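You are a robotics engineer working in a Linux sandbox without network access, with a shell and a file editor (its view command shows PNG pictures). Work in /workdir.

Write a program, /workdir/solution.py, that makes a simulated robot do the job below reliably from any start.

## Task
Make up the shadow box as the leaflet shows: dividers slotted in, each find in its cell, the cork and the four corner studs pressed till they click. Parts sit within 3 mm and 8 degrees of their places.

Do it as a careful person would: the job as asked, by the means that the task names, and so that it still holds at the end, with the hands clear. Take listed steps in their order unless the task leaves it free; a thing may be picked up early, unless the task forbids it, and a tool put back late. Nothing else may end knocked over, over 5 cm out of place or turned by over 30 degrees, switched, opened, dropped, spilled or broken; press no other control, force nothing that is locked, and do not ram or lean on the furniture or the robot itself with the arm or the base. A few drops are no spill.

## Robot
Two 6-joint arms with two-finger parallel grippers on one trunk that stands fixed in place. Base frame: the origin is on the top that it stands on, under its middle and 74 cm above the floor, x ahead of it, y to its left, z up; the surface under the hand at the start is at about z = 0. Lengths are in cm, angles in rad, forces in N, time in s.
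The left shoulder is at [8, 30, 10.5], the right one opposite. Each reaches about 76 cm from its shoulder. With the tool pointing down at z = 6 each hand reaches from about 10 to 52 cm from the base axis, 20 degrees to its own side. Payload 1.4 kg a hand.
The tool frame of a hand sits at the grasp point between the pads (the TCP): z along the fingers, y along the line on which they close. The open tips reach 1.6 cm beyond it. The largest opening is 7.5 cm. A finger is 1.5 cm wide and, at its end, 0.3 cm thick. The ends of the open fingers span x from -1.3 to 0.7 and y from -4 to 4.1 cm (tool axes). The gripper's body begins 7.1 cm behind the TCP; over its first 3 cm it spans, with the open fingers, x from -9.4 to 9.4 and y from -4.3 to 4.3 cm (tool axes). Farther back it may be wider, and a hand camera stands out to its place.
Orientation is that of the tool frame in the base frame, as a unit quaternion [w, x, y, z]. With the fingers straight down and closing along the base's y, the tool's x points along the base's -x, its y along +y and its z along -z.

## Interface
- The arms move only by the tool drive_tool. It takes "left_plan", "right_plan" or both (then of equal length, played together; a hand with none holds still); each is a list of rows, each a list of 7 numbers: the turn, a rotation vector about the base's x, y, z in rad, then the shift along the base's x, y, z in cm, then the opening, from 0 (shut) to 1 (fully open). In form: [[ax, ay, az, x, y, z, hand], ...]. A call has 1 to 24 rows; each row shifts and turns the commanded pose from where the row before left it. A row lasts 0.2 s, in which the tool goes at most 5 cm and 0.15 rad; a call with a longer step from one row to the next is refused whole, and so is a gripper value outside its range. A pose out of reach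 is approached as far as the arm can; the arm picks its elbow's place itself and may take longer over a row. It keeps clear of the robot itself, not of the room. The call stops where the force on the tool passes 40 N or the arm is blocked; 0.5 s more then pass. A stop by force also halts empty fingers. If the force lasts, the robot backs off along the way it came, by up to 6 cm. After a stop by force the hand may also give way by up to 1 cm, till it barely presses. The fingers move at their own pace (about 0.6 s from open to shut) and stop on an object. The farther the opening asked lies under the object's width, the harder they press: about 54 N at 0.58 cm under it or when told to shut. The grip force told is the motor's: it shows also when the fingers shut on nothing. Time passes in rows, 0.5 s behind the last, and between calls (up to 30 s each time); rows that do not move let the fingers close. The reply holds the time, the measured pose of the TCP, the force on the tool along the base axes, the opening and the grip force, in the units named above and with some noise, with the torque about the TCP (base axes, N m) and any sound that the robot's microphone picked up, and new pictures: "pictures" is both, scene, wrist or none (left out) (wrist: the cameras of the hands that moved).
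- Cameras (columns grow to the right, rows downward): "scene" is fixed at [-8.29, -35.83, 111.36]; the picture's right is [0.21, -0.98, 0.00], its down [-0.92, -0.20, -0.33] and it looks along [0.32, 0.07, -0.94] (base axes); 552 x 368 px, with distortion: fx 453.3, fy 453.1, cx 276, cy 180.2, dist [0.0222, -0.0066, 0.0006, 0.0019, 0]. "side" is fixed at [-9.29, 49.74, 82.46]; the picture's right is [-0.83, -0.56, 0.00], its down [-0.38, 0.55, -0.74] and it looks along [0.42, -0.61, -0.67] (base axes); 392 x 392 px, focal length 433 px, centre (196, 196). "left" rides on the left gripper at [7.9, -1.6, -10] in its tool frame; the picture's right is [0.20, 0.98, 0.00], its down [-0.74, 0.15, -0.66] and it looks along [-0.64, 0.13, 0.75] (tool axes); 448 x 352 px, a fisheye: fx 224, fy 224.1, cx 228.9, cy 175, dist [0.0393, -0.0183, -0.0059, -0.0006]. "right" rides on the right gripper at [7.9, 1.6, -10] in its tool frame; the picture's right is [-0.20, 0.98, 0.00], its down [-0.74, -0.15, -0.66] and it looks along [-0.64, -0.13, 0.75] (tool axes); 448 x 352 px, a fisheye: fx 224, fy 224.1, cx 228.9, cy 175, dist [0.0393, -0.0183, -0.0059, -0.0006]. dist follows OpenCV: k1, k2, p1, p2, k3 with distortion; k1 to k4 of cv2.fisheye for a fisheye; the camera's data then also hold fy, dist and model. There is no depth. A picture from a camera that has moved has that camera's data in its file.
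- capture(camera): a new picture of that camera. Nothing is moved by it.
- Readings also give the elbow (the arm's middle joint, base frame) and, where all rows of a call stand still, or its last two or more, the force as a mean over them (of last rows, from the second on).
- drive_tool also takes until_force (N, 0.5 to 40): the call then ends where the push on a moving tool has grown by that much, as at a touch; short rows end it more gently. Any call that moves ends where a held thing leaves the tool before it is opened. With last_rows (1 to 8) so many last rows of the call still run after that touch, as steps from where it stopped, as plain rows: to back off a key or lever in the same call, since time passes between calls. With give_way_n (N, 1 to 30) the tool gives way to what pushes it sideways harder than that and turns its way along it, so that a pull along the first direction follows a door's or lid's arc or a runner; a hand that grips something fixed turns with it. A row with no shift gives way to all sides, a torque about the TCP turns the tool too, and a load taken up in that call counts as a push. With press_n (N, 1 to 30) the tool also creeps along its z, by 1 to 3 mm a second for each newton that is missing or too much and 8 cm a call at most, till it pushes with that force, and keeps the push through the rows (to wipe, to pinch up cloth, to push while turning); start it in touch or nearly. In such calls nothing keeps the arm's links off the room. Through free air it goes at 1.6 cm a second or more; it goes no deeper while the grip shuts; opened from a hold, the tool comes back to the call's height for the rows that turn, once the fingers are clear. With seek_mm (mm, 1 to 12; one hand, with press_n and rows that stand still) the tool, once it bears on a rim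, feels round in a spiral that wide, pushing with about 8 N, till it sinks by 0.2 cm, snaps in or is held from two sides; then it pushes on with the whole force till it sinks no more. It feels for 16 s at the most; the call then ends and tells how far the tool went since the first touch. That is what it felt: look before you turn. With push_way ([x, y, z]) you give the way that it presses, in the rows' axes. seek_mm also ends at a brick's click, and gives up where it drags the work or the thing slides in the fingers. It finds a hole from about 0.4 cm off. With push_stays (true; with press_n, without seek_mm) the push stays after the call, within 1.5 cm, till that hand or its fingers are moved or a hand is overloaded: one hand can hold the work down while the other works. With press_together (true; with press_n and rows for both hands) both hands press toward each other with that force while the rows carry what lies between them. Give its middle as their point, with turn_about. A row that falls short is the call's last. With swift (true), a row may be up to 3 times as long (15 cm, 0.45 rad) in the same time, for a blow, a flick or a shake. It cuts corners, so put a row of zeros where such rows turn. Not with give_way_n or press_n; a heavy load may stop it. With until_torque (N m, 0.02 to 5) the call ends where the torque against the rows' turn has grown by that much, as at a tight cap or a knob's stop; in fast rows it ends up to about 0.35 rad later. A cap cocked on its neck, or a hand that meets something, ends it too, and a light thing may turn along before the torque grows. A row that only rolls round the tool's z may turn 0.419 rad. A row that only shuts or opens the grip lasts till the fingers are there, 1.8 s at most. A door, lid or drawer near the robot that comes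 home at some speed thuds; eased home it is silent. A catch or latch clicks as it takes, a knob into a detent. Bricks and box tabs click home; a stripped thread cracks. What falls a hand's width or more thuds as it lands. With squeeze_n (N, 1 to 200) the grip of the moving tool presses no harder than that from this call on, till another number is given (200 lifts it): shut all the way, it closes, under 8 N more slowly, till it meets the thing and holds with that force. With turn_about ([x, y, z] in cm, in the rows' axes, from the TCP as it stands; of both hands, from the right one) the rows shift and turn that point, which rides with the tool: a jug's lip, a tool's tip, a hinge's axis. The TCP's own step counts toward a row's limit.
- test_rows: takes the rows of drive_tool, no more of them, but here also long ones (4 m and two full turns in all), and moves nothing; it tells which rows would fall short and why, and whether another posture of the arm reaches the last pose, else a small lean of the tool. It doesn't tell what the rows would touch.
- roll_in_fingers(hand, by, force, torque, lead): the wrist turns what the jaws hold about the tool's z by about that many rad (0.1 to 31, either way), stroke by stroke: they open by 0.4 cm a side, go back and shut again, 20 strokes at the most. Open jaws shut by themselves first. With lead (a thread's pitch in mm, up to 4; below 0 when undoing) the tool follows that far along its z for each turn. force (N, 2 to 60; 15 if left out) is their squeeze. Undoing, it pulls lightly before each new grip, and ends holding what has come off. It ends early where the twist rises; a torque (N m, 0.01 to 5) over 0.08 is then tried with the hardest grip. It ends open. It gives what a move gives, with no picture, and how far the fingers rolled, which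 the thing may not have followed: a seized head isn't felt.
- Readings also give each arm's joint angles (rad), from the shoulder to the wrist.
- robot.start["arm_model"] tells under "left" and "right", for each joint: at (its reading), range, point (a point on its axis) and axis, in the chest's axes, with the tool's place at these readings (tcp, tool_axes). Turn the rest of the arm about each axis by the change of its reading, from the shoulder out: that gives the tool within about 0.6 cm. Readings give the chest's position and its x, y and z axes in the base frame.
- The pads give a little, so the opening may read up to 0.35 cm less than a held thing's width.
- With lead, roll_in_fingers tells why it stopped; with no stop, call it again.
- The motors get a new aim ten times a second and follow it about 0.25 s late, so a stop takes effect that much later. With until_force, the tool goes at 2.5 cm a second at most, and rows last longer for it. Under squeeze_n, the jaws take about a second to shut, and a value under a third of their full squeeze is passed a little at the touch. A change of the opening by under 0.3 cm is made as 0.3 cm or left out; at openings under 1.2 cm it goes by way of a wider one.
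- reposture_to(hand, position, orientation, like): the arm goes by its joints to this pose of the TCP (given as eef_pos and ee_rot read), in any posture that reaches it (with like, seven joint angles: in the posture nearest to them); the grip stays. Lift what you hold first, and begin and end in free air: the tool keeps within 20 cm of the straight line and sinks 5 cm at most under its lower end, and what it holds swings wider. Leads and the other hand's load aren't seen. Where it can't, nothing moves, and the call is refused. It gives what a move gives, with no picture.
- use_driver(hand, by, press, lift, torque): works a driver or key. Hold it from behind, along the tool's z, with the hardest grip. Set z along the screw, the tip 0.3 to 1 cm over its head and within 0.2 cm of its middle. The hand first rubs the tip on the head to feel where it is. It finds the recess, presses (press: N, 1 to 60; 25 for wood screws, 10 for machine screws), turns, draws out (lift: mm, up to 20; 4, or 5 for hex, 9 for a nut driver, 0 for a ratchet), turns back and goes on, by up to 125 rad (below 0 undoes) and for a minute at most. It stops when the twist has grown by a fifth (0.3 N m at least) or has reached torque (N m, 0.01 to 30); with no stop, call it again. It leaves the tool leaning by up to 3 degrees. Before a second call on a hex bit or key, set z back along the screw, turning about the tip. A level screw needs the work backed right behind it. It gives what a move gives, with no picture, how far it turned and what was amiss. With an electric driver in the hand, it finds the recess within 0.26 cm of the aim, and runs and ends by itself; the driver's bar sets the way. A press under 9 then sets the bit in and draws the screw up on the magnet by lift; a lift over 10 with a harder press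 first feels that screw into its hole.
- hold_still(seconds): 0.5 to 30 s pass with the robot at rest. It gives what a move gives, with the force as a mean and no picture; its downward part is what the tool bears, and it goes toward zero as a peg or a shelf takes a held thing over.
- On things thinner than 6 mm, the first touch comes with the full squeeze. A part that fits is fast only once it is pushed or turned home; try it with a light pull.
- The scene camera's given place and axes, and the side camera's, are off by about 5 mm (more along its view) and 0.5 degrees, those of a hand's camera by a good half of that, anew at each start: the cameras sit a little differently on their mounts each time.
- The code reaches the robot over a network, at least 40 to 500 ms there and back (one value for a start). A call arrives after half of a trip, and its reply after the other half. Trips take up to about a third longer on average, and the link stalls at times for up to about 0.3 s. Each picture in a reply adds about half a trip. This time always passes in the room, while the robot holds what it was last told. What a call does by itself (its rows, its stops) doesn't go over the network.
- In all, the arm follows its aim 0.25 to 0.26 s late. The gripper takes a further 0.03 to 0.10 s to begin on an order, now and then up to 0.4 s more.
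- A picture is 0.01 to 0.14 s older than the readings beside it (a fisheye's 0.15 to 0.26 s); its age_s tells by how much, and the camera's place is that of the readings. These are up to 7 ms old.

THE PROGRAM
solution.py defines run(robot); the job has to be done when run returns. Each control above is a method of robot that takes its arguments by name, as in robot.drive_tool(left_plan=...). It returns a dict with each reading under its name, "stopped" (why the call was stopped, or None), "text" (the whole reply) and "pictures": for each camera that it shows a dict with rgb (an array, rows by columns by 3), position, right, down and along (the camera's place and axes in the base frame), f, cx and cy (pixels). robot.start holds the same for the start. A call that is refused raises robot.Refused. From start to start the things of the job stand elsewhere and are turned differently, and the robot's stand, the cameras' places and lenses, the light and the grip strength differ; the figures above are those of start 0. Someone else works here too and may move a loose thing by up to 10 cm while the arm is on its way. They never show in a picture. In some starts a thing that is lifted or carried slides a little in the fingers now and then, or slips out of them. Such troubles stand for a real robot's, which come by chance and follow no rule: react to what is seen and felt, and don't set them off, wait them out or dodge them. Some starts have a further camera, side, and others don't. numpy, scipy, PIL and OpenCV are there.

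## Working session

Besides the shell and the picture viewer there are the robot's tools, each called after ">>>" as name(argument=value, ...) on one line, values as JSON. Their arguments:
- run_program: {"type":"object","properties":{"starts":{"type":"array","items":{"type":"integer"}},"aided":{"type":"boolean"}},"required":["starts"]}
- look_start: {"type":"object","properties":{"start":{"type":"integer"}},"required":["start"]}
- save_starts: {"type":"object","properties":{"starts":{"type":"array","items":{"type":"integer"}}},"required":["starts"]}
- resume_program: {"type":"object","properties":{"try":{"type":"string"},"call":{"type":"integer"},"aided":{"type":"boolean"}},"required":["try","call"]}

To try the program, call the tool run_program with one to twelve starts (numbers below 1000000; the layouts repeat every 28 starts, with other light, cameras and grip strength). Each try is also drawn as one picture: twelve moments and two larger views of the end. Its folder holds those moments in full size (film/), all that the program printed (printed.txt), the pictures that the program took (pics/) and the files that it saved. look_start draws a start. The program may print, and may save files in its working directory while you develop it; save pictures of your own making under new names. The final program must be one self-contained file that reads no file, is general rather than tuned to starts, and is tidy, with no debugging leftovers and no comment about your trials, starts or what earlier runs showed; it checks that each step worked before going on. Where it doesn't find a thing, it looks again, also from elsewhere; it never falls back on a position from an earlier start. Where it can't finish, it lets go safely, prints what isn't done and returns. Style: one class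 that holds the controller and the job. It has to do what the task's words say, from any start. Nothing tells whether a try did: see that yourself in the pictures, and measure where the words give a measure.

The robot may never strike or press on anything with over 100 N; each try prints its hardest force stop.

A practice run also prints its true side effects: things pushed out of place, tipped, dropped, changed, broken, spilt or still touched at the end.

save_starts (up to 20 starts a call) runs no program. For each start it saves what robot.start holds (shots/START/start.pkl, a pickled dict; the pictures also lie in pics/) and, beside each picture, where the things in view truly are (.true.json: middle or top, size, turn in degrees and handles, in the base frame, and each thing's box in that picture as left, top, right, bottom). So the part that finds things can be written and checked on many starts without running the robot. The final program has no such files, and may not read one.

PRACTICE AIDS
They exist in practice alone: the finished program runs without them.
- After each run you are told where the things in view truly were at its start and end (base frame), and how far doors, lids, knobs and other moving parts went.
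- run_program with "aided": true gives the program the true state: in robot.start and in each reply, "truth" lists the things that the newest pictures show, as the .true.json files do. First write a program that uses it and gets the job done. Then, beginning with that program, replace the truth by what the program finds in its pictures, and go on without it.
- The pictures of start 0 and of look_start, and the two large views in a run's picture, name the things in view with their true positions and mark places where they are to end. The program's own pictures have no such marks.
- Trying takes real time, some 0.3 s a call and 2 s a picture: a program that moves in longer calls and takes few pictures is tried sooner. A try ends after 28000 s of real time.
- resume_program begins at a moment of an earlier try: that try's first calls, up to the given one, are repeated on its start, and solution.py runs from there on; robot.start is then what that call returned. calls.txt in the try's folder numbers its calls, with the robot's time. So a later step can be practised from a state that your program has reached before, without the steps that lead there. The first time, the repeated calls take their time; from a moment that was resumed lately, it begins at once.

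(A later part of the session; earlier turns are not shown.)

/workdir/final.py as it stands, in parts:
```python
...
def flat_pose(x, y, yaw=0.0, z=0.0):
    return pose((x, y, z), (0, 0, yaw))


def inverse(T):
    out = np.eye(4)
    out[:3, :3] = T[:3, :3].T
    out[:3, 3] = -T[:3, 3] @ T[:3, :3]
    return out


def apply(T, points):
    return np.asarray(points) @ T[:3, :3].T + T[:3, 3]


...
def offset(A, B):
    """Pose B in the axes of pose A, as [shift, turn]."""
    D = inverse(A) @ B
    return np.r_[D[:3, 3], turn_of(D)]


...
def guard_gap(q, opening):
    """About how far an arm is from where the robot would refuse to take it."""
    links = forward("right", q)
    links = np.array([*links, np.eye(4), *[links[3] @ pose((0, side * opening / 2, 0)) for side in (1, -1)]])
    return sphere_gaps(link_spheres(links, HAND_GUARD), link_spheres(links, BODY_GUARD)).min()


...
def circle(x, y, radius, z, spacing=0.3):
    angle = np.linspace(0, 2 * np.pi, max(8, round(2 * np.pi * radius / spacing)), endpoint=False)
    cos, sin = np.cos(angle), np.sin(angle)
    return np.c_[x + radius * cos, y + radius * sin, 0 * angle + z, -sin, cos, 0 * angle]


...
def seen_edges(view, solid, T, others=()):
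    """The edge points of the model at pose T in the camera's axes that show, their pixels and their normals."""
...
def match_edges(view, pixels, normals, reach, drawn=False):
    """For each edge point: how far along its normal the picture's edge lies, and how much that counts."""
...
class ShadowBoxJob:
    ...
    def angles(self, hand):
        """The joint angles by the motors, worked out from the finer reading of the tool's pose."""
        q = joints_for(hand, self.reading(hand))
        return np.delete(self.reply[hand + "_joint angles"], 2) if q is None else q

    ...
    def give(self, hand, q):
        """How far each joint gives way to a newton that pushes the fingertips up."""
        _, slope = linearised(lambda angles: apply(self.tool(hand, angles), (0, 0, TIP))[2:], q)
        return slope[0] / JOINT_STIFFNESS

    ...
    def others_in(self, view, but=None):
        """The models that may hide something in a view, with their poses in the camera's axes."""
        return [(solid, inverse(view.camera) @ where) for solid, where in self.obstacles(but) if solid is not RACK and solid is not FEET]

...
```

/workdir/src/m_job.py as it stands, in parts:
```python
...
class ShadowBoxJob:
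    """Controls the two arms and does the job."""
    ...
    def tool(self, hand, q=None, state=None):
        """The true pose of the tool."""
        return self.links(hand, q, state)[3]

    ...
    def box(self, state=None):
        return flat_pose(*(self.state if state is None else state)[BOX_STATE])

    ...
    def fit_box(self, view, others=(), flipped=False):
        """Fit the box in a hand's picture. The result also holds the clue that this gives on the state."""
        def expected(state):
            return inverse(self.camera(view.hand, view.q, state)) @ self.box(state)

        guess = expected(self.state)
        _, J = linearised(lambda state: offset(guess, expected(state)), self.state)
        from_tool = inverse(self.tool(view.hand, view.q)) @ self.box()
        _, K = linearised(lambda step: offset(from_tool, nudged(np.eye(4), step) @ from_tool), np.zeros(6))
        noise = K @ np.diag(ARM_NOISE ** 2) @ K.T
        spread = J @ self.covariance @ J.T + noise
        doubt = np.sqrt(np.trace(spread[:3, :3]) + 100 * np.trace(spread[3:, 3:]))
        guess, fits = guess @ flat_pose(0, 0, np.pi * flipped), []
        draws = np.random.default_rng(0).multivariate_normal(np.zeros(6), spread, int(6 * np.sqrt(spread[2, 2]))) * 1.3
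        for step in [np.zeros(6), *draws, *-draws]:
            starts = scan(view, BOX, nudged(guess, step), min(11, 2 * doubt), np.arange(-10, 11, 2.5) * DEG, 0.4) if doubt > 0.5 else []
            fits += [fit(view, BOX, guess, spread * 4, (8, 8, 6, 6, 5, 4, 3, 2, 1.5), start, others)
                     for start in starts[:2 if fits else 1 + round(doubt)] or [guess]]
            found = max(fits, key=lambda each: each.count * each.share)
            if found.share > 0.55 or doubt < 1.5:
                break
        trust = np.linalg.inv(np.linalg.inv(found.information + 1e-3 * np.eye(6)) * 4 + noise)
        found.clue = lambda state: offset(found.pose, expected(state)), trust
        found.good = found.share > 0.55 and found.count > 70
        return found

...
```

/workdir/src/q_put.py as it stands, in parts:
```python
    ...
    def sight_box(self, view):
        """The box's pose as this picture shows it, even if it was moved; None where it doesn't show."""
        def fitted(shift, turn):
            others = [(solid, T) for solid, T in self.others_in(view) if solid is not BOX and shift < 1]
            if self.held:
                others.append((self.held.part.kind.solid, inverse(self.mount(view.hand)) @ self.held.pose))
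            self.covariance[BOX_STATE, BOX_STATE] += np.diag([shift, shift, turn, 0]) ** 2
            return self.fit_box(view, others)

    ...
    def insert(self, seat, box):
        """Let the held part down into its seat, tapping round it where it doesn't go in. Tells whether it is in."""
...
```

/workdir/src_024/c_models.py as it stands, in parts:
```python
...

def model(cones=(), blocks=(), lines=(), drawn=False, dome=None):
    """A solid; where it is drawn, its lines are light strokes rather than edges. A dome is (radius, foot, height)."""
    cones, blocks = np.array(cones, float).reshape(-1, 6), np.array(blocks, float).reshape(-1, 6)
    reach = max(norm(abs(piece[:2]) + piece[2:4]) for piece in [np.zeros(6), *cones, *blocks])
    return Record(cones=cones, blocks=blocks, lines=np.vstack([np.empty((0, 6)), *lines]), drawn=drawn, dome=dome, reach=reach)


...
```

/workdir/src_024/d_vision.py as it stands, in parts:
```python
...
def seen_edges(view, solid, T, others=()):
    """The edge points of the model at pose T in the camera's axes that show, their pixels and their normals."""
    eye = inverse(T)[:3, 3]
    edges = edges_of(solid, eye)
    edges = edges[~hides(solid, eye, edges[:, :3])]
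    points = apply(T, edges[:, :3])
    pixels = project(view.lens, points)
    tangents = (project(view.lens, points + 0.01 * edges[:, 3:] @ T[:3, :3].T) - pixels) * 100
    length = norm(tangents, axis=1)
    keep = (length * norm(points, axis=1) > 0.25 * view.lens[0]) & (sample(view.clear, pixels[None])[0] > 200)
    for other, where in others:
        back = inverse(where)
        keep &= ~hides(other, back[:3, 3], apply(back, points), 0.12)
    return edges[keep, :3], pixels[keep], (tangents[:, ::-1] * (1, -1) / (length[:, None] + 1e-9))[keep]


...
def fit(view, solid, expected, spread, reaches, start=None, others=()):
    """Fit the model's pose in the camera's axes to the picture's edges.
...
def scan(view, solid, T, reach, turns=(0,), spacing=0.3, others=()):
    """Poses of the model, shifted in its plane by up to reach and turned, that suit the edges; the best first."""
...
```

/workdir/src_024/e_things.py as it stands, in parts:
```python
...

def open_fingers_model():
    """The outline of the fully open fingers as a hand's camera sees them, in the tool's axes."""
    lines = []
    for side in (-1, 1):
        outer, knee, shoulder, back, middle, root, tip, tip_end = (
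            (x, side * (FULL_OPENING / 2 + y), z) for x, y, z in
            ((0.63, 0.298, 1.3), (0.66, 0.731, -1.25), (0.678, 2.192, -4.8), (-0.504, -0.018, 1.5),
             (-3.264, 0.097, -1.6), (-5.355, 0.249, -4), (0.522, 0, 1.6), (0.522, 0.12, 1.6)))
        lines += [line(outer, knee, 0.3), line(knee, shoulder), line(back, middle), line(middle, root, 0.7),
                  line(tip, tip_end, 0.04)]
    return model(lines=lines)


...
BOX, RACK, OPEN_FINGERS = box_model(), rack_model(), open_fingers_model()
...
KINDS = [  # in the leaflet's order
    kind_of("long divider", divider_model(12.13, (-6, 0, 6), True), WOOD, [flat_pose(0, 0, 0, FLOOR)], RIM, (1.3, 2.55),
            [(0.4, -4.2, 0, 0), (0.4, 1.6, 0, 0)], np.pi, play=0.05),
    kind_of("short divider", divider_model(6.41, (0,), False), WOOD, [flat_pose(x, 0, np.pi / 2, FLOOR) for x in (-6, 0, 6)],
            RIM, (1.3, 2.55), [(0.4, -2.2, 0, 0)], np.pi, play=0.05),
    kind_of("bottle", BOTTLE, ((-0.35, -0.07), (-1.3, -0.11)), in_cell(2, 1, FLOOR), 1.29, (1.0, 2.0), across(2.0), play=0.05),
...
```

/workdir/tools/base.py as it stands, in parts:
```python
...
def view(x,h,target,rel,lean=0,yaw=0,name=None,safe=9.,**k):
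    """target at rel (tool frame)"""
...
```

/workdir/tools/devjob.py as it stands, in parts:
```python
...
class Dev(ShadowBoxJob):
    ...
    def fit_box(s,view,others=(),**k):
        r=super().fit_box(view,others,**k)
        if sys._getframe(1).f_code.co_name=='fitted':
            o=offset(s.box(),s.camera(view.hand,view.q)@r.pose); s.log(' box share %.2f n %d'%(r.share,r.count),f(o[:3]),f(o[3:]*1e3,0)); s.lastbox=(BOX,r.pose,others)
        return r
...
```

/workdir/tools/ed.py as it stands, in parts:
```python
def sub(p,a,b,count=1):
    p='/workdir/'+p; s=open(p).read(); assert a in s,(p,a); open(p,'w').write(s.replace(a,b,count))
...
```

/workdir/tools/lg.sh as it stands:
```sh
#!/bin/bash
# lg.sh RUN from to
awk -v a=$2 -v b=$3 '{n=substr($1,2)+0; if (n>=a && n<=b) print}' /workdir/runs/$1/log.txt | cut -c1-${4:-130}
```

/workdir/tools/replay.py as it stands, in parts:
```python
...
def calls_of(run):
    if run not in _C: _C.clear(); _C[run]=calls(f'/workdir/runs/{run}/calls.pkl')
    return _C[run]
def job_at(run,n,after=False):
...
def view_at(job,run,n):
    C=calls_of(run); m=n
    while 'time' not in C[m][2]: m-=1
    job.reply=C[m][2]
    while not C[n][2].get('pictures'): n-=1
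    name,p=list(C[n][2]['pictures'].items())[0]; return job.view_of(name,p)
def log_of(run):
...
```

View /workdir/v/a.png

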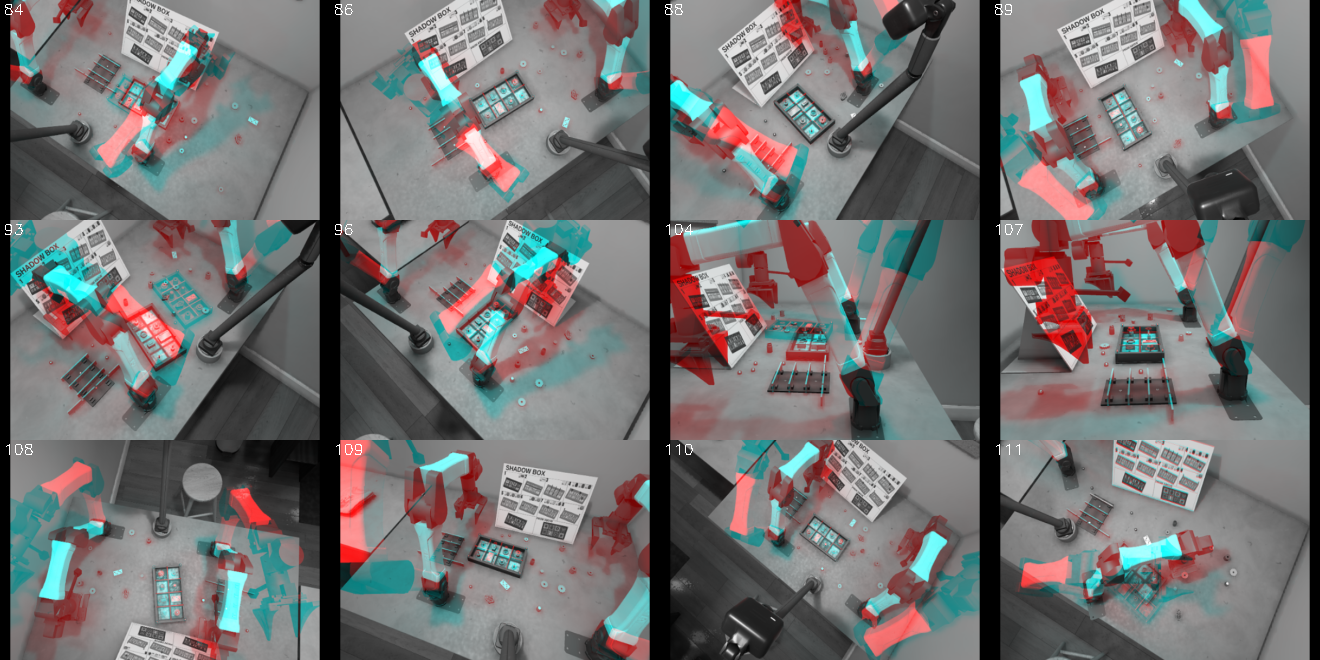

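```bash
cd /workdir; tools/lg.sh 026_start104 505 625 150 | grep -v "box share\|held merit" | awk 'NR<=22 || NR>=75' | cut -c1-140 | head -70
```

```text
#505 t985  glide feel_table  err [0.22 0.23 0.72] F [1 -0 -0] 
#505 t985  table 0.17
#510 t995  settle True n 5 err [-0.16 0.05 -0.05] 
#511 t997  close True 1.16 57.2 [0.10 -0.03 0.17]
#512 t999  glide rise  err [0.04 -0.12 -0.34] F [-2 -2 -1] 
#512 t999 pick True
#516 t1009  settle True n 1 err [0.18 -0.01 0.26] miss [-0.13 -0.10 1.27] 0
#518 t1012  settle True n 1 err [-0.04 0.02 0.04] miss [0.05 0.02 0.90] 0
#519 t1014  glide lower_to  err [-0.06 0.08 0.65] F [1 -1 6] miss [0.12 -0.03 0.46] -7
#519 t1014  BLOCKED excess -0.10 miss [0.12 -0.03 0.46] -7
#524 t1023  settle True n 4 err [0.08 0.03 0.16] miss [-0.04 -0.09 1.02] -4
#525 t1025 drive True None ['heard: snap']
#525 t1025  glide lower_to  err [-0.06 0.17 0.57] F [1 -3 13] miss [0.17 -0.08 0.39] -7
#526 t1030  WIGGLE insert miss [0.21 -0.08 0.39] -10
#526 t1030  BLOCKED excess -0.17 miss [0.21 -0.08 0.39] -10
#531 t1038  settle True n 4 err [-0.08 -0.04 -0.11] miss [0.09 0.10 0.75] 6
#532 t1040  glide lower_to  err [-0.18 -0.05 0.63] F [-0 -2 5] miss [0.15 0.17 0.44] 5
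#533 t1045  WIGGLE insert miss [0.18 0.16 0.45] -0
#533 t1045  BLOCKED excess -0.11 miss [0.18 0.16 0.45] -0
#536 t1050  settle True n 2 err [0.06 -0.07 -0.08] miss [-0.16 0.01 0.78] -3
#537 t1051  glide lower_to  err [0.03 -0.09 0.59] F [3 -2 7] miss [-0.15 0.03 0.40] 8
#538 t1056  WIGGLE insert miss [-0.11 0.02 0.39] -1
#603 t1174  glide press 25 err [0.09 -0.27 -0.02] F [-2 -1 30] miss [-0.19 0.01 -0.23] 10
#604 t1176  glide press 29 err [0.10 -0.27 -0.05] F [-0 -2 34] miss [-0.20 -0.00 -0.26] 10
#605 t1178  glide ease  err [-0.28 0.19 0.31] F [0 1 1] miss [0.18 0.06 0.05] 6
#609 t1185  settle True n 3 err [-0.13 -0.01 -0.06] miss [-0.02 0.19 0.80] 4
#610 t1186  glide lower_to  err [-0.10 -0.06 0.27] F [-1 -1 2] miss [-0.06 0.21 0.08] 8
#611 t1188  glide press 6 err [0.07 -0.11 0.18] F [-1 -2 8] miss [-0.21 0.11 -0.02] 14
#612 t1190  glide press 12 err [0.09 -0.15 0.11] F [0 -4 16] miss [-0.28 0.12 -0.09] 12
#613 t1192  glide press 18 err [0.10 -0.23 0.05] F [-1 -3 23] miss [-0.35 0.17 -0.15] 12
#614 t1193  glide press 21.5 err [0.12 -0.26 0.03] F [-0 -2 26] miss [-0.39 0.18 -0.17] 12
#615 t1195  glide press 25 err [0.15 -0.25 -0.02] F [-2 -2 31] miss [-0.40 0.15 -0.22] 14
#616 t1196  glide press 29 err [0.19 -0.27 -0.04] F [-2 -2 35] miss [-0.44 0.13 -0.24] 14
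#617 t1198  glide ease  err [-0.27 0.19 0.30] F [0 -0 -1] miss [-0.08 0.19 0.06] 12
#618 t1198 insert False miss [0.00 -0.04 0.07] 12
#619 t1200  glide ease  err [-0.01 0.02 0.01] F [0 0 -2] 
#620 t1201  glide rise  err [0.21 -0.08 -0.34] F [0 0 -6] 
#620 t1201   deliver -> False
#620 t1201 SET_DOWN
#623 t1209  settle False n 1 err [0.02 0.25 1.80] 
#623 t1209  table None
#624 t1210  glide rise  err [0.04 0.07 -0.76] F [2 3 -3] 
```

```bash
cd /workdir; tools/lg.sh 026_start93 486 570 170 | grep -v "held merit" | cut -c1-170 | head -50
```

```text
#487 t1005  settle True n 3 err [-0.01 -0.01 -0.02] 
#488 t1007  close True 1.16 50.8 [0.05 0.01 0.09]
#489 t1009  glide rise  err [-0.02 0.03 -0.83] F [-1 -0 -1] 
#489 t1009 pick True
#491 t1014  box share 0.92 n 168 [-0.04 0.01 -0.11] [0 -0 -5]
#492 t1016  settle True n 1 err [0.01 0.13 -0.13] miss [0.04 -0.14 0.87] -2
#493 t1016  box share 0.93 n 111 [0.05 -0.00 -0.07] [1 0 3]
#494 t1019  settle True n 1 err [-0.01 -0.03 0.06] miss [-0.01 0.04 0.92] -0
#495 t1021  glide lower_to  err [-0.02 -0.02 0.33] F [-1 -1 8] miss [0.01 0.02 0.14] 2
#496 t1022  glide press 6 err [-0.00 0.02 0.30] F [2 -0 12] miss [0.00 -0.01 0.10] -2
#497 t1023 drive False None ["left hand out of reach, approached as far as the arm can: row 1 (row 1: the arm would meet the robot's body; short by 0.3 cm and 0.017 rad)"
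#497 t1023  glide press 12 err [-0.01 0.02 0.24] F [-0 0 14] miss [0.02 -0.02 0.04] -2
#498 t1024 drive True None ['heard: snap']
#498 t1024  glide ease  err [-0.01 0.02 -0.08] F [1 1 14] miss [0.04 -0.04 -0.05] -1
#499 t1024  box share 0.92 n 99 [-0.01 0.04 -0.33] [10 5 -1]
#504 t1035  settle True n 5 err [-0.23 0.39 -0.30] miss [0.36 -0.32 0.56] 1
#505 t1037  glide lower_to  err [-0.23 0.43 0.40] F [0 1 10] miss [0.38 -0.34 0.20] -1
#506 t1038 drive False None ["left hand out of reach, approached as far as the arm can: row 2 (row 2: the arm would meet the robot's body; short by 0.3 cm and 0.017 rad)"
#506 t1038  glide press 6 err [-0.26 0.46 0.31] F [2 1 13] miss [0.43 -0.36 0.11] -5
#507 t1039  glide ease  err [-0.03 -0.04 0.11] F [-1 2 1] miss [0.45 -0.31 0.21] -8
#508 t1039  box share 0.92 n 114 [-0.38 0.18 -0.09] [-0 1 -10]
#513 t1051  settle True n 5 err [-0.04 0.07 -0.29] miss [0.13 -0.06 0.57] -0
#514 t1052  glide lower_to  err [-0.05 0.14 0.32] F [0 -0 5] miss [0.17 -0.12 0.13] -2
#515 t1054 drive False None ["left hand out of reach, approached as far as the arm can: row 2 (row 2: the arm would meet the robot's body; short by 0.4 cm and 0.017 rad)"
#515 t1054  glide press 6 err [-0.08 0.15 0.32] F [-0 -0 9] miss [0.19 -0.12 0.12] -2
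#516 t1055  glide ease  err [0.01 0.05 0.05] F [-0 -0 -2] miss [0.19 -0.16 0.16] -5
#517 t1055  box share 0.90 n 114 [-0.27 0.25 -0.04] [-1 3 -4]
#518 t1058  settle True n 1 err [0.00 0.00 0.15] miss [-0.07 0.00 1.01] -2
#519 t1060  glide lower_to  err [-0.05 0.17 0.26] F [-1 0 2] miss [0.04 -0.15 0.06] -4
#520 t1061 drive False None ["left hand out of reach, approached as far as the arm can: row 2 (row 2: the arm would meet the robot's body; short by 0.4 cm and 0.017 rad)"
#520 t1061  glide press 6 err [-0.02 0.21 0.22] F [-1 -0 4] miss [0.03 -0.19 0.02] -2
#521 t1062  glide ease  err [-0.01 0.01 0.07] F [-0 -2 -1] miss [0.03 -0.19 0.09] -3
#522 t1062  box share 0.91 n 109 [-0.08 0.28 -0.07] [2 2 -3]
#527 t1073  settle True n 5 err [-0.17 0.18 -0.04] miss [0.23 -0.05 0.82] -4
#528 t1075  glide lower_to  err [-0.13 0.21 0.25] F [0 2 3] miss [0.21 -0.08 0.06] -3
#529 t1076  glide press 6 err [-0.09 0.26 0.20] F [-2 1 11] miss [0.18 -0.14 0.00] -2
#530 t1078  glide press 12 err [-0.10 0.30 0.16] F [-1 2 18] miss [0.19 -0.19 -0.05] -2
#531 t1079 drive False None ["left hand out of reach, approached as far as the arm can: row 1 (row 1: the arm would meet the robot's body; short by 0.4 cm and 0.017 rad)"
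#531 t1079  glide press 18 err [-0.10 0.30 0.16] F [-1 2 17] miss [0.19 -0.19 -0.05] -2
#532 t1080  glide ease  err [0.03 -0.08 0.06] F [-3 -1 14] miss [0.13 -0.11 0.02] 4
#533 t1080  box share 0.90 n 112 [-0.11 0.12 -0.11] [-1 0 -9]
#538 t1091  settle True n 5 err [-0.10 0.08 -0.56] miss [0.13 -0.11 0.30] 2
#539 t1093  glide lower_to  err [-0.09 0.06 0.33] F [-1 0 9] miss [0.11 -0.09 0.14] 0
#540 t1094 drive False None ["left hand out of reach, approached as far as the arm can: row 2 (row 2: the arm would meet the robot's body; short by 0.4 cm and 0.017 rad)"
#540 t1094  glide press 6 err [-0.12 0.14 0.25] F [0 -1 12] miss [0.16 -0.16 0.05] -4
#541 t1095  glide ease  err [-0.00 -0.06 0.10] F [-0 1 1] miss [0.14 -0.09 0.15] -13
#542 t1095  box share 0.91 n 114 [-0.14 -0.01 -0.08] [0 1 -15]
#547 t1106  settle True n 5 err [-0.02 0.15 -0.29] miss [0.22 -0.13 0.57] 1
#548 t1108  glide lower_to  err [-0.10 0.17 0.30] F [0 0 5] miss [0.30 -0.11 0.11] -6
#549 t1109 drive False None ["left hand out of reach, approached as far as the arm can: row 1 (row 1: the arm would meet the robot's body; short by 0.4 cm and 0.017 rad)"
```

```bash
cd /workdir; cat tools/sync.py; python - <<'EOF'
import sys; sys.path.insert(0,'/workdir/tools')
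from replay import *
run='026_start93'; C=calls_of(run); job=job_at(run,497)
for n in (495,496,497,498,506,531):
    name,a,r=C[n]; job.reply=r; q=job.angles('left')
    print(n,name,len(a.get('left_plan',[])),np.array(a['left_plan'])[:,3:6].sum(0),'guard',[round(guard_gap(q-p*job.give('left',q),1.2),2) for p in (0,6,12,18,25)],r['left_force'],r['time'])
print(C[497][2]['text'][:600]); print(job.give('left',q)*18,q)
for run in ('026_start108','026_start93'):
    for n,(name,a,r) in enumerate(calls_of(run)):
        if name=='drive_tool' and 'out of reach' in r.get('text','') and (run[-1]=='8' or n>560): print(run,n,len(list(a.values())[0]),[l for l in r['text'].split('\n') if 'out of reach' in l])
EOF
```

```text
# sync.py RUN hand from to: summed command minus reading, per call
from replay import *
np.set_printoptions(precision=2,suppress=True)
def series(run,hand):
    C=calls_of(run); r=C[0][2]; aim=pose_from_reading(r[hand+'_eef_pos'],r[hand+'_ee_rot']); out=[]
    for n,(name,k,r) in enumerate(C):
        if name!='drive_tool' or hand+'_plan' not in k: continue
        for row in k[hand+'_plan']:
            aim=aim.copy(); aim[:3,:3]=pose(turn=row[:3])[:3,:3]@aim[:3,:3]; aim[:3,3]+=row[3:6]
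        T=pose_from_reading(r[hand+'_eef_pos'],r[hand+'_ee_rot'])
        out.append((n,aim[:3,3]-T[:3,3],turn_of(aim@inverse(T))*1e3,np.array(r[hand+'_force']),T[:3,3],len(k[hand+'_plan']),r))
        if r['stopped'] or 'out of reach' in r['text']: aim=T
    return out
if __name__=='__main__':
    for n,d,t,F,p,l,r in series(sys.argv[1],sys.argv[2]):
        if int(sys.argv[3])<=n<=int(sys.argv[4]): print(n,l,d,t.round(),F.round(),p)
495 drive_tool 5 [ 0.    0.05 -1.1 ] guard [np.float64(0.82), np.float64(0.3), np.float64(-0.14), np.float64(-0.73), np.float64(-1.64)] [-0.7, -0.6, 8.1] 1020.9
496 drive_tool 3 [-0.36  0.65 -0.61] guard [np.float64(0.82), np.float64(0.3), np.float64(-0.16), np.float64(-0.82), np.float64(-1.74)] [1.6, -0.5, 12.0] 1022.3
497 drive_tool 3 [-0.37  0.66 -0.57] guard [np.float64(0.81), np.float64(0.31), np.float64(-0.11), np.float64(-0.76), np.float64(-1.65)] [-0.4, 0.5, 13.5] 1023.4
498 drive_tool 1 [-0.04  0.01 -0.19] guard [np.float64(0.79), np.float64(0.32), np.float64(-0.09), np.float64(-0.78), np.float64(-1.65)] [0.8, 0.7, 13.9] 1024.4
506 drive_tool 3 [-0.32  0.57 -0.63] guard [np.float64(0.4), np.float64(0.07), np.float64(-0.25), np.float64(-0.75), np.float64(-1.49)] [1.6, 1.2, 12.7] 1038.4
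531 drive_tool 3 [-0.38  0.63 -0.59] guard [np.float64(0.3), np.float64(-0.18), np.float64(-0.55), np.float64(-1.29), np.float64(-2.09)] [-0.8, 1.8, 16.6] 1078.6
time: 1023.4
left_eef_pos: [11.37, 20.17, 4.89]
left_ee_rot: [0.058, 0.168, 0.984, 0.002]
left_force: [-0.4, 0.5, 13.5]
left_wrist_torque: [-0.05, -0.08, 0.0]
left_opening: 1.16
left_finger_force: 51.0
left_joint angles: [0.969, -0.567, 0.0, 2.517, 1.114, 1.658, 0.627]
left_elbow: [-0.89, 40.01, 32.79]
left hand out of reach, approached as far as the arm can: row 1 (row 1: the arm would meet the robot's body; short by 0.3 cm and 0.017 rad)
right_eef_pos: [39.08, -40.18, 50.82]
right_ee_rot: [0.722, 0.101, 0.676, -0.107]
right_force: [-0.3, -0.3, 0.4]
right_wrist_torque: [0.02, 0.0, 0.02]
right
[ 0.    -0.022 -0.069  0.004 -0.011 -0.001] [ 0.943 -0.604  2.536  1.135  1.654  0.59 ]
026_start108 192 5 ["left hand out of reach, approached as far as the arm can: row 2 (row 2: the arm would meet the robot's body; short by 0.4 cm and 0.0 rad)"]
026_start93 561 3 ["left hand out of reach, approached as far as the arm can: row 1 (row 1: the arm would meet the robot's body; short by 0.5 cm and 0.017 rad)"]
026_start93 566 3 ["left hand out of reach, approached as far as the arm can: row 2 (row 2: the arm would meet the robot's body; short by 0.4 cm and 0.017 rad)"]
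026_start93 569 6 ["left hand out of reach, approached as far as the arm can: row 1 (row 1: the arm would meet the robot's body; short by 1.5 cm and 0.017 rad)"]
026_start93 570 3 ["left hand out of reach, approached as far as the arm can: row 1 (row 1: the arm would meet the robot's body; short by 1.1 cm and 0.017 rad)"]
```

```bash
cd /workdir; tools/lg.sh 026_start96 646 700 150 | cut -c1-130 | head -48; tools/lg.sh 026_start96 845 862 150 | cut -c1-130 | head -12
```

```text
#647 t1252  settle True n 3 err [0.09 0.00 -0.08] 
#648 t1253  close True 1.15 55.1 [-0.07 0.02 0.14]
#649 t1255  glide rise  err [-0.18 0.13 -0.71] F [0 -0 -0] 
#649 t1255  held merit 0.99 [-0.09 -0.01 0.05] [0 1 0]  
#649 t1255 pick True
#651 t1260  box share 0.63 n 68 [-0.02 0.31 0.07] [1 5 -9]
#651 t1260  box share 0.58 n 119 [0.09 -0.60 0.26] [-3 1 -8]
#651 t1260 FIND_BOX_AGAIN
#653 t1265  box share 0.83 n 249 [-0.08 -0.21 0.07] [1 2 -4]
#653 t1265   find_box_again -> True
#655 t1268  box share 0.62 n 71 [0.16 0.57 0.08] [2 4 -2]
#655 t1268  box share 0.63 n 128 [0.26 -0.36 0.24] [-4 2 2]
#655 t1268  held merit 0.70 [0.02 0.00 -0.01] [-0 -1 -0]  
#657 t1273  settle True n 2 err [0.04 -0.02 0.08] miss [0.02 -0.04 1.09] 0
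#658 t1273  box share 0.57 n 71 [0.20 0.36 0.19] [2 7 -7]
#658 t1273  box share 0.61 n 135 [0.21 -0.63 0.25] [-5 2 -3]
#658 t1273  held merit 0.88 [0.03 -0.00 -0.02] [-0 0 -0]  miss [-0.12 -0.10 0.96] 7
#662 t1283  settle True n 4 err [-0.06 -0.06 -0.04] miss [-0.09 -0.00 0.82] -2
#663 t1285  glide lower_to  err [0.13 -0.09 0.31] F [1 -3 1] miss [0.05 -0.16 0.12] 2
#664 t1287  glide press 6 err [0.19 0.05 0.10] F [-0 -1 5] miss [0.19 -0.09 -0.10] 6
#665 t1289  glide press 12 err [0.27 0.20 -0.05] F [1 -2 13] miss [0.35 -0.04 -0.25] 5
#666 t1291  glide press 18 err [0.20 0.34 -0.19] F [-0 0 18] miss [0.40 0.12 -0.40] 4
#667 t1292  glide press 21.5 err [0.26 0.52 -0.43] F [-1 -1 22] miss [0.57 0.23 -0.64] 7
#668 t1294  glide press 25 err [0.19 0.54 -0.49] F [0 -1 25] miss [0.54 0.30 -0.69] 5
#669 t1296  glide press 29 err [0.23 0.67 -1.04] F [-0 -3 28] miss [0.66 0.38 -1.25] 4
#670 t1298  glide ease  err [0.04 -0.61 1.20] F [-2 5 0] miss [0.24 -0.15 -0.04] 4
#671 t1298  box share 0.64 n 80 [0.06 0.27 0.09] [-1 4 -5]
#671 t1298  box share 0.61 n 147 [0.07 -0.76 0.15] [-3 -1 -5]
#671 t1298  held merit 0.83 [0.02 -0.01 -0.01] [0 -0 0]  miss [0.27 -0.23 0.05] 3
#674 t1305  settle True n 3 err [0.05 0.04 -0.11] miss [0.07 -0.01 0.74] 6
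#675 t1307  glide lower_to  err [0.11 -0.05 0.47] F [1 -2 2] miss [0.05 -0.12 0.28] -5
#676 t1312  WIGGLE insert miss [0.09 -0.29 0.14] -5
#677 t1314  glide press 6 err [0.18 0.06 0.17] F [-1 3 5] miss [0.19 -0.09 -0.03] -4
#678 t1316  glide press 12 err [0.34 0.21 0.05] F [1 -2 13] miss [0.42 -0.06 -0.15] 0
#679 t1318  glide press 18 err [0.37 0.34 -0.12] F [-1 1 17] miss [0.53 0.03 -0.32] -1
#680 t1320  glide press 21.5 err [0.22 0.48 -0.33] F [-1 1 20] miss [0.51 0.25 -0.54] -5
#681 t1321  glide press 25 err [0.37 0.58 -0.40] F [0 -2 25] miss [0.68 0.23 -0.61] -2
#682 t1323  glide press 29 err [0.28 0.66 -0.95] F [0 -1 27] miss [0.68 0.36 -1.16] -4
#683 t1325  glide ease  err [-0.02 -0.59 1.21] F [-2 4 1] miss [0.21 -0.12 0.06] -10
#684 t1325  box share 0.67 n 82 [-0.07 0.14 0.05] [-3 5 -4]
#684 t1325  box share 0.66 n 157 [-0.07 -0.89 0.11] [-5 1 -3]
#684 t1325  held merit 0.89 [0.00 0.01 -0.00] [-0 -0 -0]  miss [0.27 -0.21 0.05] -8
#686 t1330  settle True n 2 err [-0.00 0.02 0.08] miss [0.08 0.01 0.94] -0
#687 t1332  glide lower_to  err [0.01 -0.16 0.48] F [2 -4 3] miss [-0.03 -0.14 0.29] -0
#688 t1337  WIGGLE insert miss [-0.08 -0.40 0.13] -1
#689 t1339  glide press 6 err [0.27 -0.24 0.21] F [0 -1 6] miss [0.12 -0.38 0.01] -0
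#690 t1341  glide press 12 err [0.31 -0.01 0.02] F [-1 1 12] miss [0.31 -0.23 -0.18] -5
#691 t1343  glide press 18 err [0.31 0.04 -0.09] F [0 -2 18] miss [0.36 -0.18 -0.30] -3
#845 t1625  glide feel_table  err [0.06 0.11 0.38] F [1 0 4] 
#845 t1625  table -0.62
#847 t1629  settle True n 2 err [0.04 -0.08 -0.01] 
#848 t1630  close True 1.15 55.5 [-0.03 0.04 0.12]
#849 t1632  glide rise  err [-0.12 0.15 -1.04] F [-1 0 -2] 
#849 t1632  held merit 1.00 [-0.01 -0.01 0.01] [0 0 0]  
#849 t1632 pick True
#851 t1638  box share 0.62 n 69 [0.12 0.32 0.10] [-1 3 -2]
#851 t1638  box share 0.57 n 115 [0.15 -0.70 0.18] [-5 -1 2]
#851 t1638 FIND_BOX_AGAIN
#852 t1641  glide wind_up  err [0.23 -0.12 -0.13] F [-2 5 -0] 
#853 t1642  glide wind_up  err [0.12 0.03 -0.14] F [-1 0 1] 
```

```bash
cd /workdir; python tools/show.py 026_start96 2 0 2 658 671; python tools/sync.py 026_start93 left 494 506; python tools/sync.py 026_start108 left 190 200
```

```text
494 6 [-0.04 -0.   -0.19] [ 2.  3. -1.] [0. 0. 0.] [11.38 20.11  5.76]
495 5 [-0.03  0.03 -0.52] [ 3.  4. -4.] [-1. -1.  8.] [11.37 20.13  4.99]
496 3 [-0.4   0.65 -1.08] [36. 20.  1.] [ 2. -0. 12.] [11.38 20.16  4.94]
497 3 [-0.76  1.3  -1.6 ] [58. 31.  1.] [-0.  0. 14.] [11.37 20.17  4.89]
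498 1 [-0.03 -0.01 -0.11] [ 0.  1. -1.] [ 1.  1. 14.] [11.36 20.19  4.81]
500 6 [-0.03 -0.08  0.48] [-1.  7. -4.] [-0. -1.  7.] [11.4  20.27  4.9 ]
501 6 [ 0.14 -0.42  1.05] [-19.  -2.  -5.] [ 1.  0. -1.] [11.22 20.53  5.01]
502 6 [ 0.23 -0.59  1.17] [-31.  -6.  -4.] [ 0. -1. -2.] [11.15 20.61  5.22]
503 6 [ 0.24 -0.65  1.17] [-37.  -9.  -4.] [-1.  0. -1.] [11.16 20.6   5.25]
504 6 [ 0.28 -0.73  1.16] [-38.  -9.  -5.] [-1. -0. -2.] [11.16 20.58  5.3 ]
505 5 [ 0.34 -0.86  0.44] [-39. -13.  -4.] [ 0.  1. 10.] [11.15 20.61  4.95]
506 3 [ 0.05 -0.32 -0.1 ] [-15.  -3.   0.] [ 2.  1. 13.] [11.12 20.64  4.86]
190 2 [-0.11  0.1  -0.17] [ 9.  0. -2.] [ 1. -0.  1.] [ 7.41 -6.27  9.36]
191 7 [ 0.04  0.12 -0.27] [ 6.  1. -6.] [-1.  1.  0.] [ 7.36 -6.5   3.01]
192 5 [-0.01  0.24 -1.57] [ 7. -1. -8.] [-1.  0.  1.] [ 7.36 -6.61  2.63]
193 1 [0.   0.   0.01] [0. 0. 0.] [-1. -0.  0.] [ 7.36 -6.61  2.62]
194 4 [-0.02 -0.25  0.74] [-15.   2.   5.] [-0.  0. -1.] [ 7.42 -6.22  6.69]
196 6 [-0.24 -0.15  0.25] [-2.  1. -2.] [ 0. -3.  1.] [ 7.6  -6.3   8.82]
197 7 [ 0.01 -0.3   0.13] [-0.  2.  7.] [-0.  0.  0.] [ 7.4  -6.07  2.43]
198 6 [ 0.05 -0.13 -0.01] [5. 4. 3.] [ 0. -0.  0.] [ 7.34 -6.65  2.96]
199 5 [ 0.04 -0.12 -0.86] [ 6. -1.  1.] [0. 3. 4.] [ 7.38 -6.51  2.03]
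200 6 [ 0.03 -0.19 -0.09] [3. 3. 5.] [0. 0. 0.] [ 7.43 -6.21  3.6 ]
```

View /workdir/v/a.png

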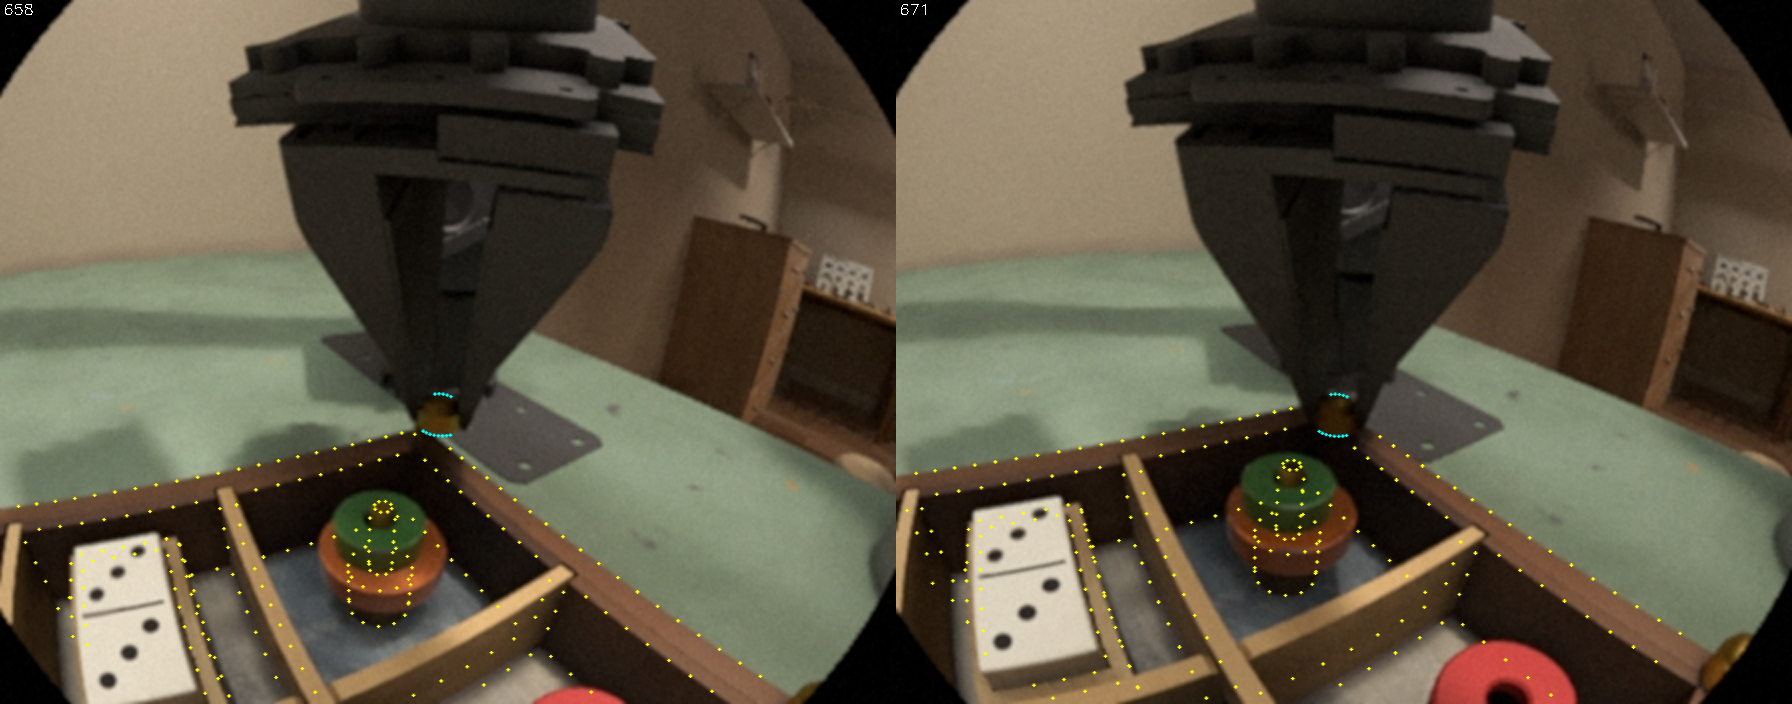

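```bash
cd /workdir; cat > /tmp/e5.py <<'EOF'
import sys; sys.path.insert(0,'/workdir/tools')
from ed import *
sub('src/c_models.py','''def model(cones=(), blocks=(), lines=(), drawn=False, dome=None):
    """A solid; where it is drawn, its lines are light strokes rather than edges. A dome is (radius, foot, height)."""''',
'''def model(cones=(), blocks=(), lines=(), drawn=False, dome=None, contents=()):
    """A solid; where it is drawn, its lines are light strokes rather than edges.

    A dome is (radius, foot, height). The contents are (solid, pose) of things that ride on it and hide some of it.
    """''')
sub('src/c_models.py','''lines=np.vstack([np.empty((0, 6)), *lines]), drawn=drawn, dome=dome, reach=reach)''','''lines=np.vstack([np.empty((0, 6)), *lines]), drawn=drawn, dome=dome,
                  contents=contents, reach=reach)''')
sub('src/d_vision.py','''    for other, where in others:
        back = inverse(where)
        keep''','''    for other, where in [*others, *[(thing, T @ seat) for thing, seat in solid.contents]]:
        back = inverse(where)
        keep''')
sub('src/e_things.py','''def open_fingers_model():''','''def filled_box(parts):
    """The box with these parts in it. Dividers that were seen to sit right add their upper edges to it."""
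    blocks, lines, contents = [BOX.blocks], [BOX.lines], []
    for part in parts:
        solid, seat = part.kind.solid, part.seat
        if part.kind.racked and part.confirmed:
            edges = solid.lines[(solid.lines[:, 2] > 2.5) & (solid.lines[:, 3] != 0)]
            lines.append(np.c_[apply(seat, edges[:, :3]), edges[:, 3:] @ seat[:3, :3].T])
            blocks.append(np.c_[apply(seat, solid.blocks[:, :3])[:, :2], solid.blocks[:, 2:4] @ abs(seat[:2, :2]),
                                solid.blocks[:, 4:] + seat[2, 3]])
        else:
            contents.append((solid, seat))
    return model(BOX.cones, np.vstack(blocks), lines, contents=contents)


def open_fingers_model():''')
M='src/m_job.py'
sub(M,'''        guess, fits = guess @ flat_pose(0, 0, np.pi * flipped), []
''','''        guess, fits = guess @ flat_pose(0, 0, np.pi * flipped), []
        solid = filled_box([part for part in self.parts if part.seat is not None])
''')
sub(M,'starts = scan(view, BOX, nudged','starts = scan(view, solid, nudged')
sub(M,'fits += [fit(view, BOX, guess,','fits += [fit(view, solid, guess,')
Q='src/q_put.py'
sub(Q,'''            others = [(solid, T) for solid, T in self.others_in(view) if solid is not BOX and shift < 1]
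''','''            others = [(part.kind.solid, inverse(view.camera) @ part.pose) for part in self.parts
                      if part.seat is None and part.pose is not None and shift < 1]
''')
sub('tools/devjob.py',"s.lastbox=(BOX,r.pose,others)","s.lastbox=(filled_box([p for p in s.parts if p.seat is not None]),r.pose,others)")
EOF
python /tmp/e5.py; cat > tools/boxtest.py <<'EOF'
# boxtest.py RUN.. : box fits at the first close look of each insertion, with and without the dividers as features
from replay import *
from multiprocessing import Pool
def one(run):
    out=[];L=log_of(run); last=0
    for i,(n,s,kind,hand) in enumerate(L):
        if s.startswith('close True'): c=n; k=0
        if s.startswith('PLAN'): c=None
        if s.startswith('box share') and c and n!=last and k<2:
            last=n; k+=1
            if k==1: jobs=[job_at(run,c+1),job_at(run,c+1)]; res=[[],[]]
            for p in jobs[0].parts: p.confirmed=False
            for j,r in zip(jobs,res):
                v=view_at(j,run,n); fs=[]; j.fit_box=lambda *a,j=j,fs=fs,**kw:(lambda f:(fs.append(f),f)[1])(ShadowBoxJob.fit_box(j,*a,**kw))
                b=j.sight_box(v); P=j.tool(hand)@j.held.pose
                r.append((fs[0].share,fs[0].count,len(fs),None if b is None else (inverse(b)@P)[:3,3],None if b is None else (inverse(j.box())@P)[:3,3]))
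            if k==2: out.append((run,n,kind.name,res))
    return out
if __name__=='__main__':
    runs=[os.path.basename(d) for p in sys.argv[1:] for d in sorted(glob.glob(f'/workdir/runs/{p}*'))]
    R=sum(Pool(2).map(one,runs,1),[]); pickle.dump(R,open('/tmp/box.pkl','wb'))
    for k in KINDS:
        r=[x for x in R if x[2]==k.name]
        if not r: continue
        line='%-14s %3d'%(k.name,len(r))
        for m in (0,1):
            a=[x[3][m] for x in r]; ok=[y for y in a if y[0][3] is not None and y[1][3] is not None]
            d=np.array([y[1][3]-y[1][4] for y in ok])
            line+=' | share %.2f min %.2f n %3d min %3d refit %2d lost %d rms'%(np.mean([y[1][0] for y in a]),min(y[1][0] for y in a),np.mean([y[1][1] for y in a]),min(y[1][1] for y in a),sum(z[2]>1 for y in a for z in y),len(a)-len(ok))+str(np.sqrt((d**2).mean(0)).round(2))
        print(line)
    for x in R:
        a,b=x[3][0][1][3],x[3][1][1][3]
        if a is None or b is None or norm(a-b)>.13: print(x[0][9:],x[1],x[2],'%.2f %.2f'%(x[3][0][1][0],x[3][1][1][0]),None if a is None or b is None else (b-a).round(2))
EOF
time python tools/boxtest.py 026
```

```text
long divider    12 | share 0.79 min 0.75 n 416 min 371 refit  0 lost 0 rms[0.03 0.05 0.03] | share 0.79 min 0.75 n 416 min 371 refit  0 lost 0 rms[0.03 0.05 0.03]
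short divider   37 | share 0.85 min 0.81 n 494 min 447 refit  0 lost 0 rms[0.03 0.02 0.03] | share 0.77 min 0.72 n 560 min 493 refit  0 lost 0 rms[0.03 0.02 0.03]
bottle          11 | share 0.86 min 0.76 n 329 min 231 refit  0 lost 0 rms[0.02 0.02 0.02] | share 0.75 min 0.65 n 415 min 308 refit  2 lost 0 rms[0.02 0.02 0.03]
teal spool      11 | share 0.86 min 0.80 n 335 min 265 refit  0 lost 0 rms[0.02 0.03 0.08] | share 0.78 min 0.68 n 435 min 339 refit  1 lost 0 rms[0.02 0.03 0.08]
red spool       11 | share 0.87 min 0.83 n 334 min 195 refit  0 lost 0 rms[0.03 0.03 0.09] | share 0.76 min 0.63 n 434 min 224 refit  1 lost 0 rms[0.03 0.03 0.09]
cork            11 | share 0.87 min 0.84 n 384 min 310 refit  0 lost 0 rms[0.02 0.03 0.03] | share 0.81 min 0.73 n 511 min 384 refit  0 lost 0 rms[0.02 0.03 0.04]
large bead      11 | share 0.87 min 0.81 n 265 min 196 refit  0 lost 0 rms[0.03 0.03 0.06] | share 0.78 min 0.68 n 352 min 266 refit  1 lost 0 rms[0.02 0.03 0.05]
large cog       11 | share 0.87 min 0.83 n 261 min 151 refit  0 lost 0 rms[0.03 0.03 0.06] | share 0.79 min 0.68 n 348 min 203 refit  0 lost 0 rms[0.03 0.02 0.06]
small bead      11 | share 0.89 min 0.84 n 249 min 192 refit  0 lost 0 rms[0.03 0.03 0.06] | share 0.78 min 0.71 n 338 min 251 refit  0 lost 0 rms[0.03 0.03 0.05]
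small cog       10 | share 0.87 min 0.82 n 299 min 187 refit  0 lost 0 rms[0.02 0.03 0.04] | share 0.78 min 0.68 n 416 min 271 refit  0 lost 0 rms[0.02 0.03 0.06]
thimble         10 | share 0.87 min 0.82 n 292 min 240 refit  0 lost 0 rms[0.02 0.02 0.05] | share 0.77 min 0.68 n 376 min 327 refit  1 lost 0 rms[0.02 0.03 0.04]
domino          10 | share 0.89 min 0.87 n 247 min 226 refit  0 lost 0 rms[0.02 0.02 0.05] | share 0.76 min 0.72 n 338 min 302 refit  0 lost 0 rms[0.02 0.02 0.04]
mask            10 | share 0.87 min 0.85 n 249 min 171 refit  0 lost 0 rms[0.02 0.02 0.04] | share 0.74 min 0.65 n 368 min 255 refit  3 lost 0 rms[0.01 0.03 0.05]
corner stud     43 | share 0.86 min 0.03 n 172 min  11 refit  4 lost 1 rms[0.03 0.03 0.09] | share 0.78 min 0.03 n 281 min  22 refit  4 lost 1 rms[0.03 0.03 0.11]
109 425 corner stud 0.84 0.81 [ 0.05 -0.02  0.14]
110 400 corner stud 0.78 0.76 [ 0.14  0.07 -0.11]
110 536 corner stud 0.84 0.79 [ 0.04 -0.01  0.13]
89 496 corner stud 0.84 0.73 [-0.02 -0.04  0.13]
93 607 corner stud 0.03 0.03 None
real	1m27.619s
user	2m49.243s
sys	0m1.741s
```

```bash
cd /workdir; cat > /tmp/t.py <<'EOF'
import sys; sys.path.insert(0,'/workdir/tools')
from replay import *
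def marks(v,solid,T,others,s):
    im=cv2.resize(np.clip(v.image*1.5,0,255).astype(np.uint8)[...,::-1],None,fx=s,fy=s,interpolation=cv2.INTER_CUBIC)
    p,px,nm=seen_edges(v,solid,T,others); m,w=match_edges(v,px,nm,1.5); ok=(abs(m)<.7)*np.minimum(1,2*w)
    for u,o in zip(px,ok): cv2.circle(im,tuple(int(x) for x in ((u+.5)*s-.5)*8),11,(0,255,0) if o>.5 else (0,0,255),-1,cv2.LINE_AA,3)
    return im[::-1,::-1]
run='026_start96'; job=job_at(run,649); ims=[]
print(job.state[BOX_STATE])
for n in (651,653,655,658,671):
    v=view_at(job,run,n); fs=[]; job.fit_box=lambda *a,**kw:(lambda f:(fs.append((f,a)),f)[1])(ShadowBoxJob.fit_box(job,*a,**kw))
    b0=job.box(); cam=v.camera; b=job.sight_box(v); f,a=fs[0]
    print(n,[(round(g.share,2),int(g.count)) for g,_ in fs],offset(b0,cam@f.pose).round(3),job.state[BOX_STATE])
    if n in(655,658): ims.append(marks(v,filled_box([p for p in job.parts if p.seat is not None]),f.pose,a[1],3.5)[620:,:])
cv2.imwrite('v/a.png',np.vstack(ims))
EOF
python /tmp/t.py
```

```text
[ 26.358 -15.488   6.196   0.051]
651 [(np.float32(0.63), 79), (np.float32(0.84), 127), (np.float32(0.84), 127)] [ 0.068  0.396  0.172  0.004  0.007 -0.011] [ 26.358 -16.11    6.191   0.054]
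653 [(np.float32(0.84), 384)] [-0.156  0.407  0.049 -0.001  0.003  0.002] [ 26.269 -15.815   6.195   0.064]
655 [(np.float32(0.89), 133)] [ 0.247 -0.076  0.137 -0.002  0.004  0.005] [ 26.39  -15.851   6.201   0.07 ]
658 [(np.float32(0.85), 141)] [ 0.123 -0.012  0.126 -0.001  0.006 -0.007] [ 26.459 -15.847   6.199   0.071]
671 [(np.float32(0.89), 153)] [-0.011  0.015  0.018 -0.001  0.004 -0.006] [ 26.458 -15.83    6.197   0.072]
```

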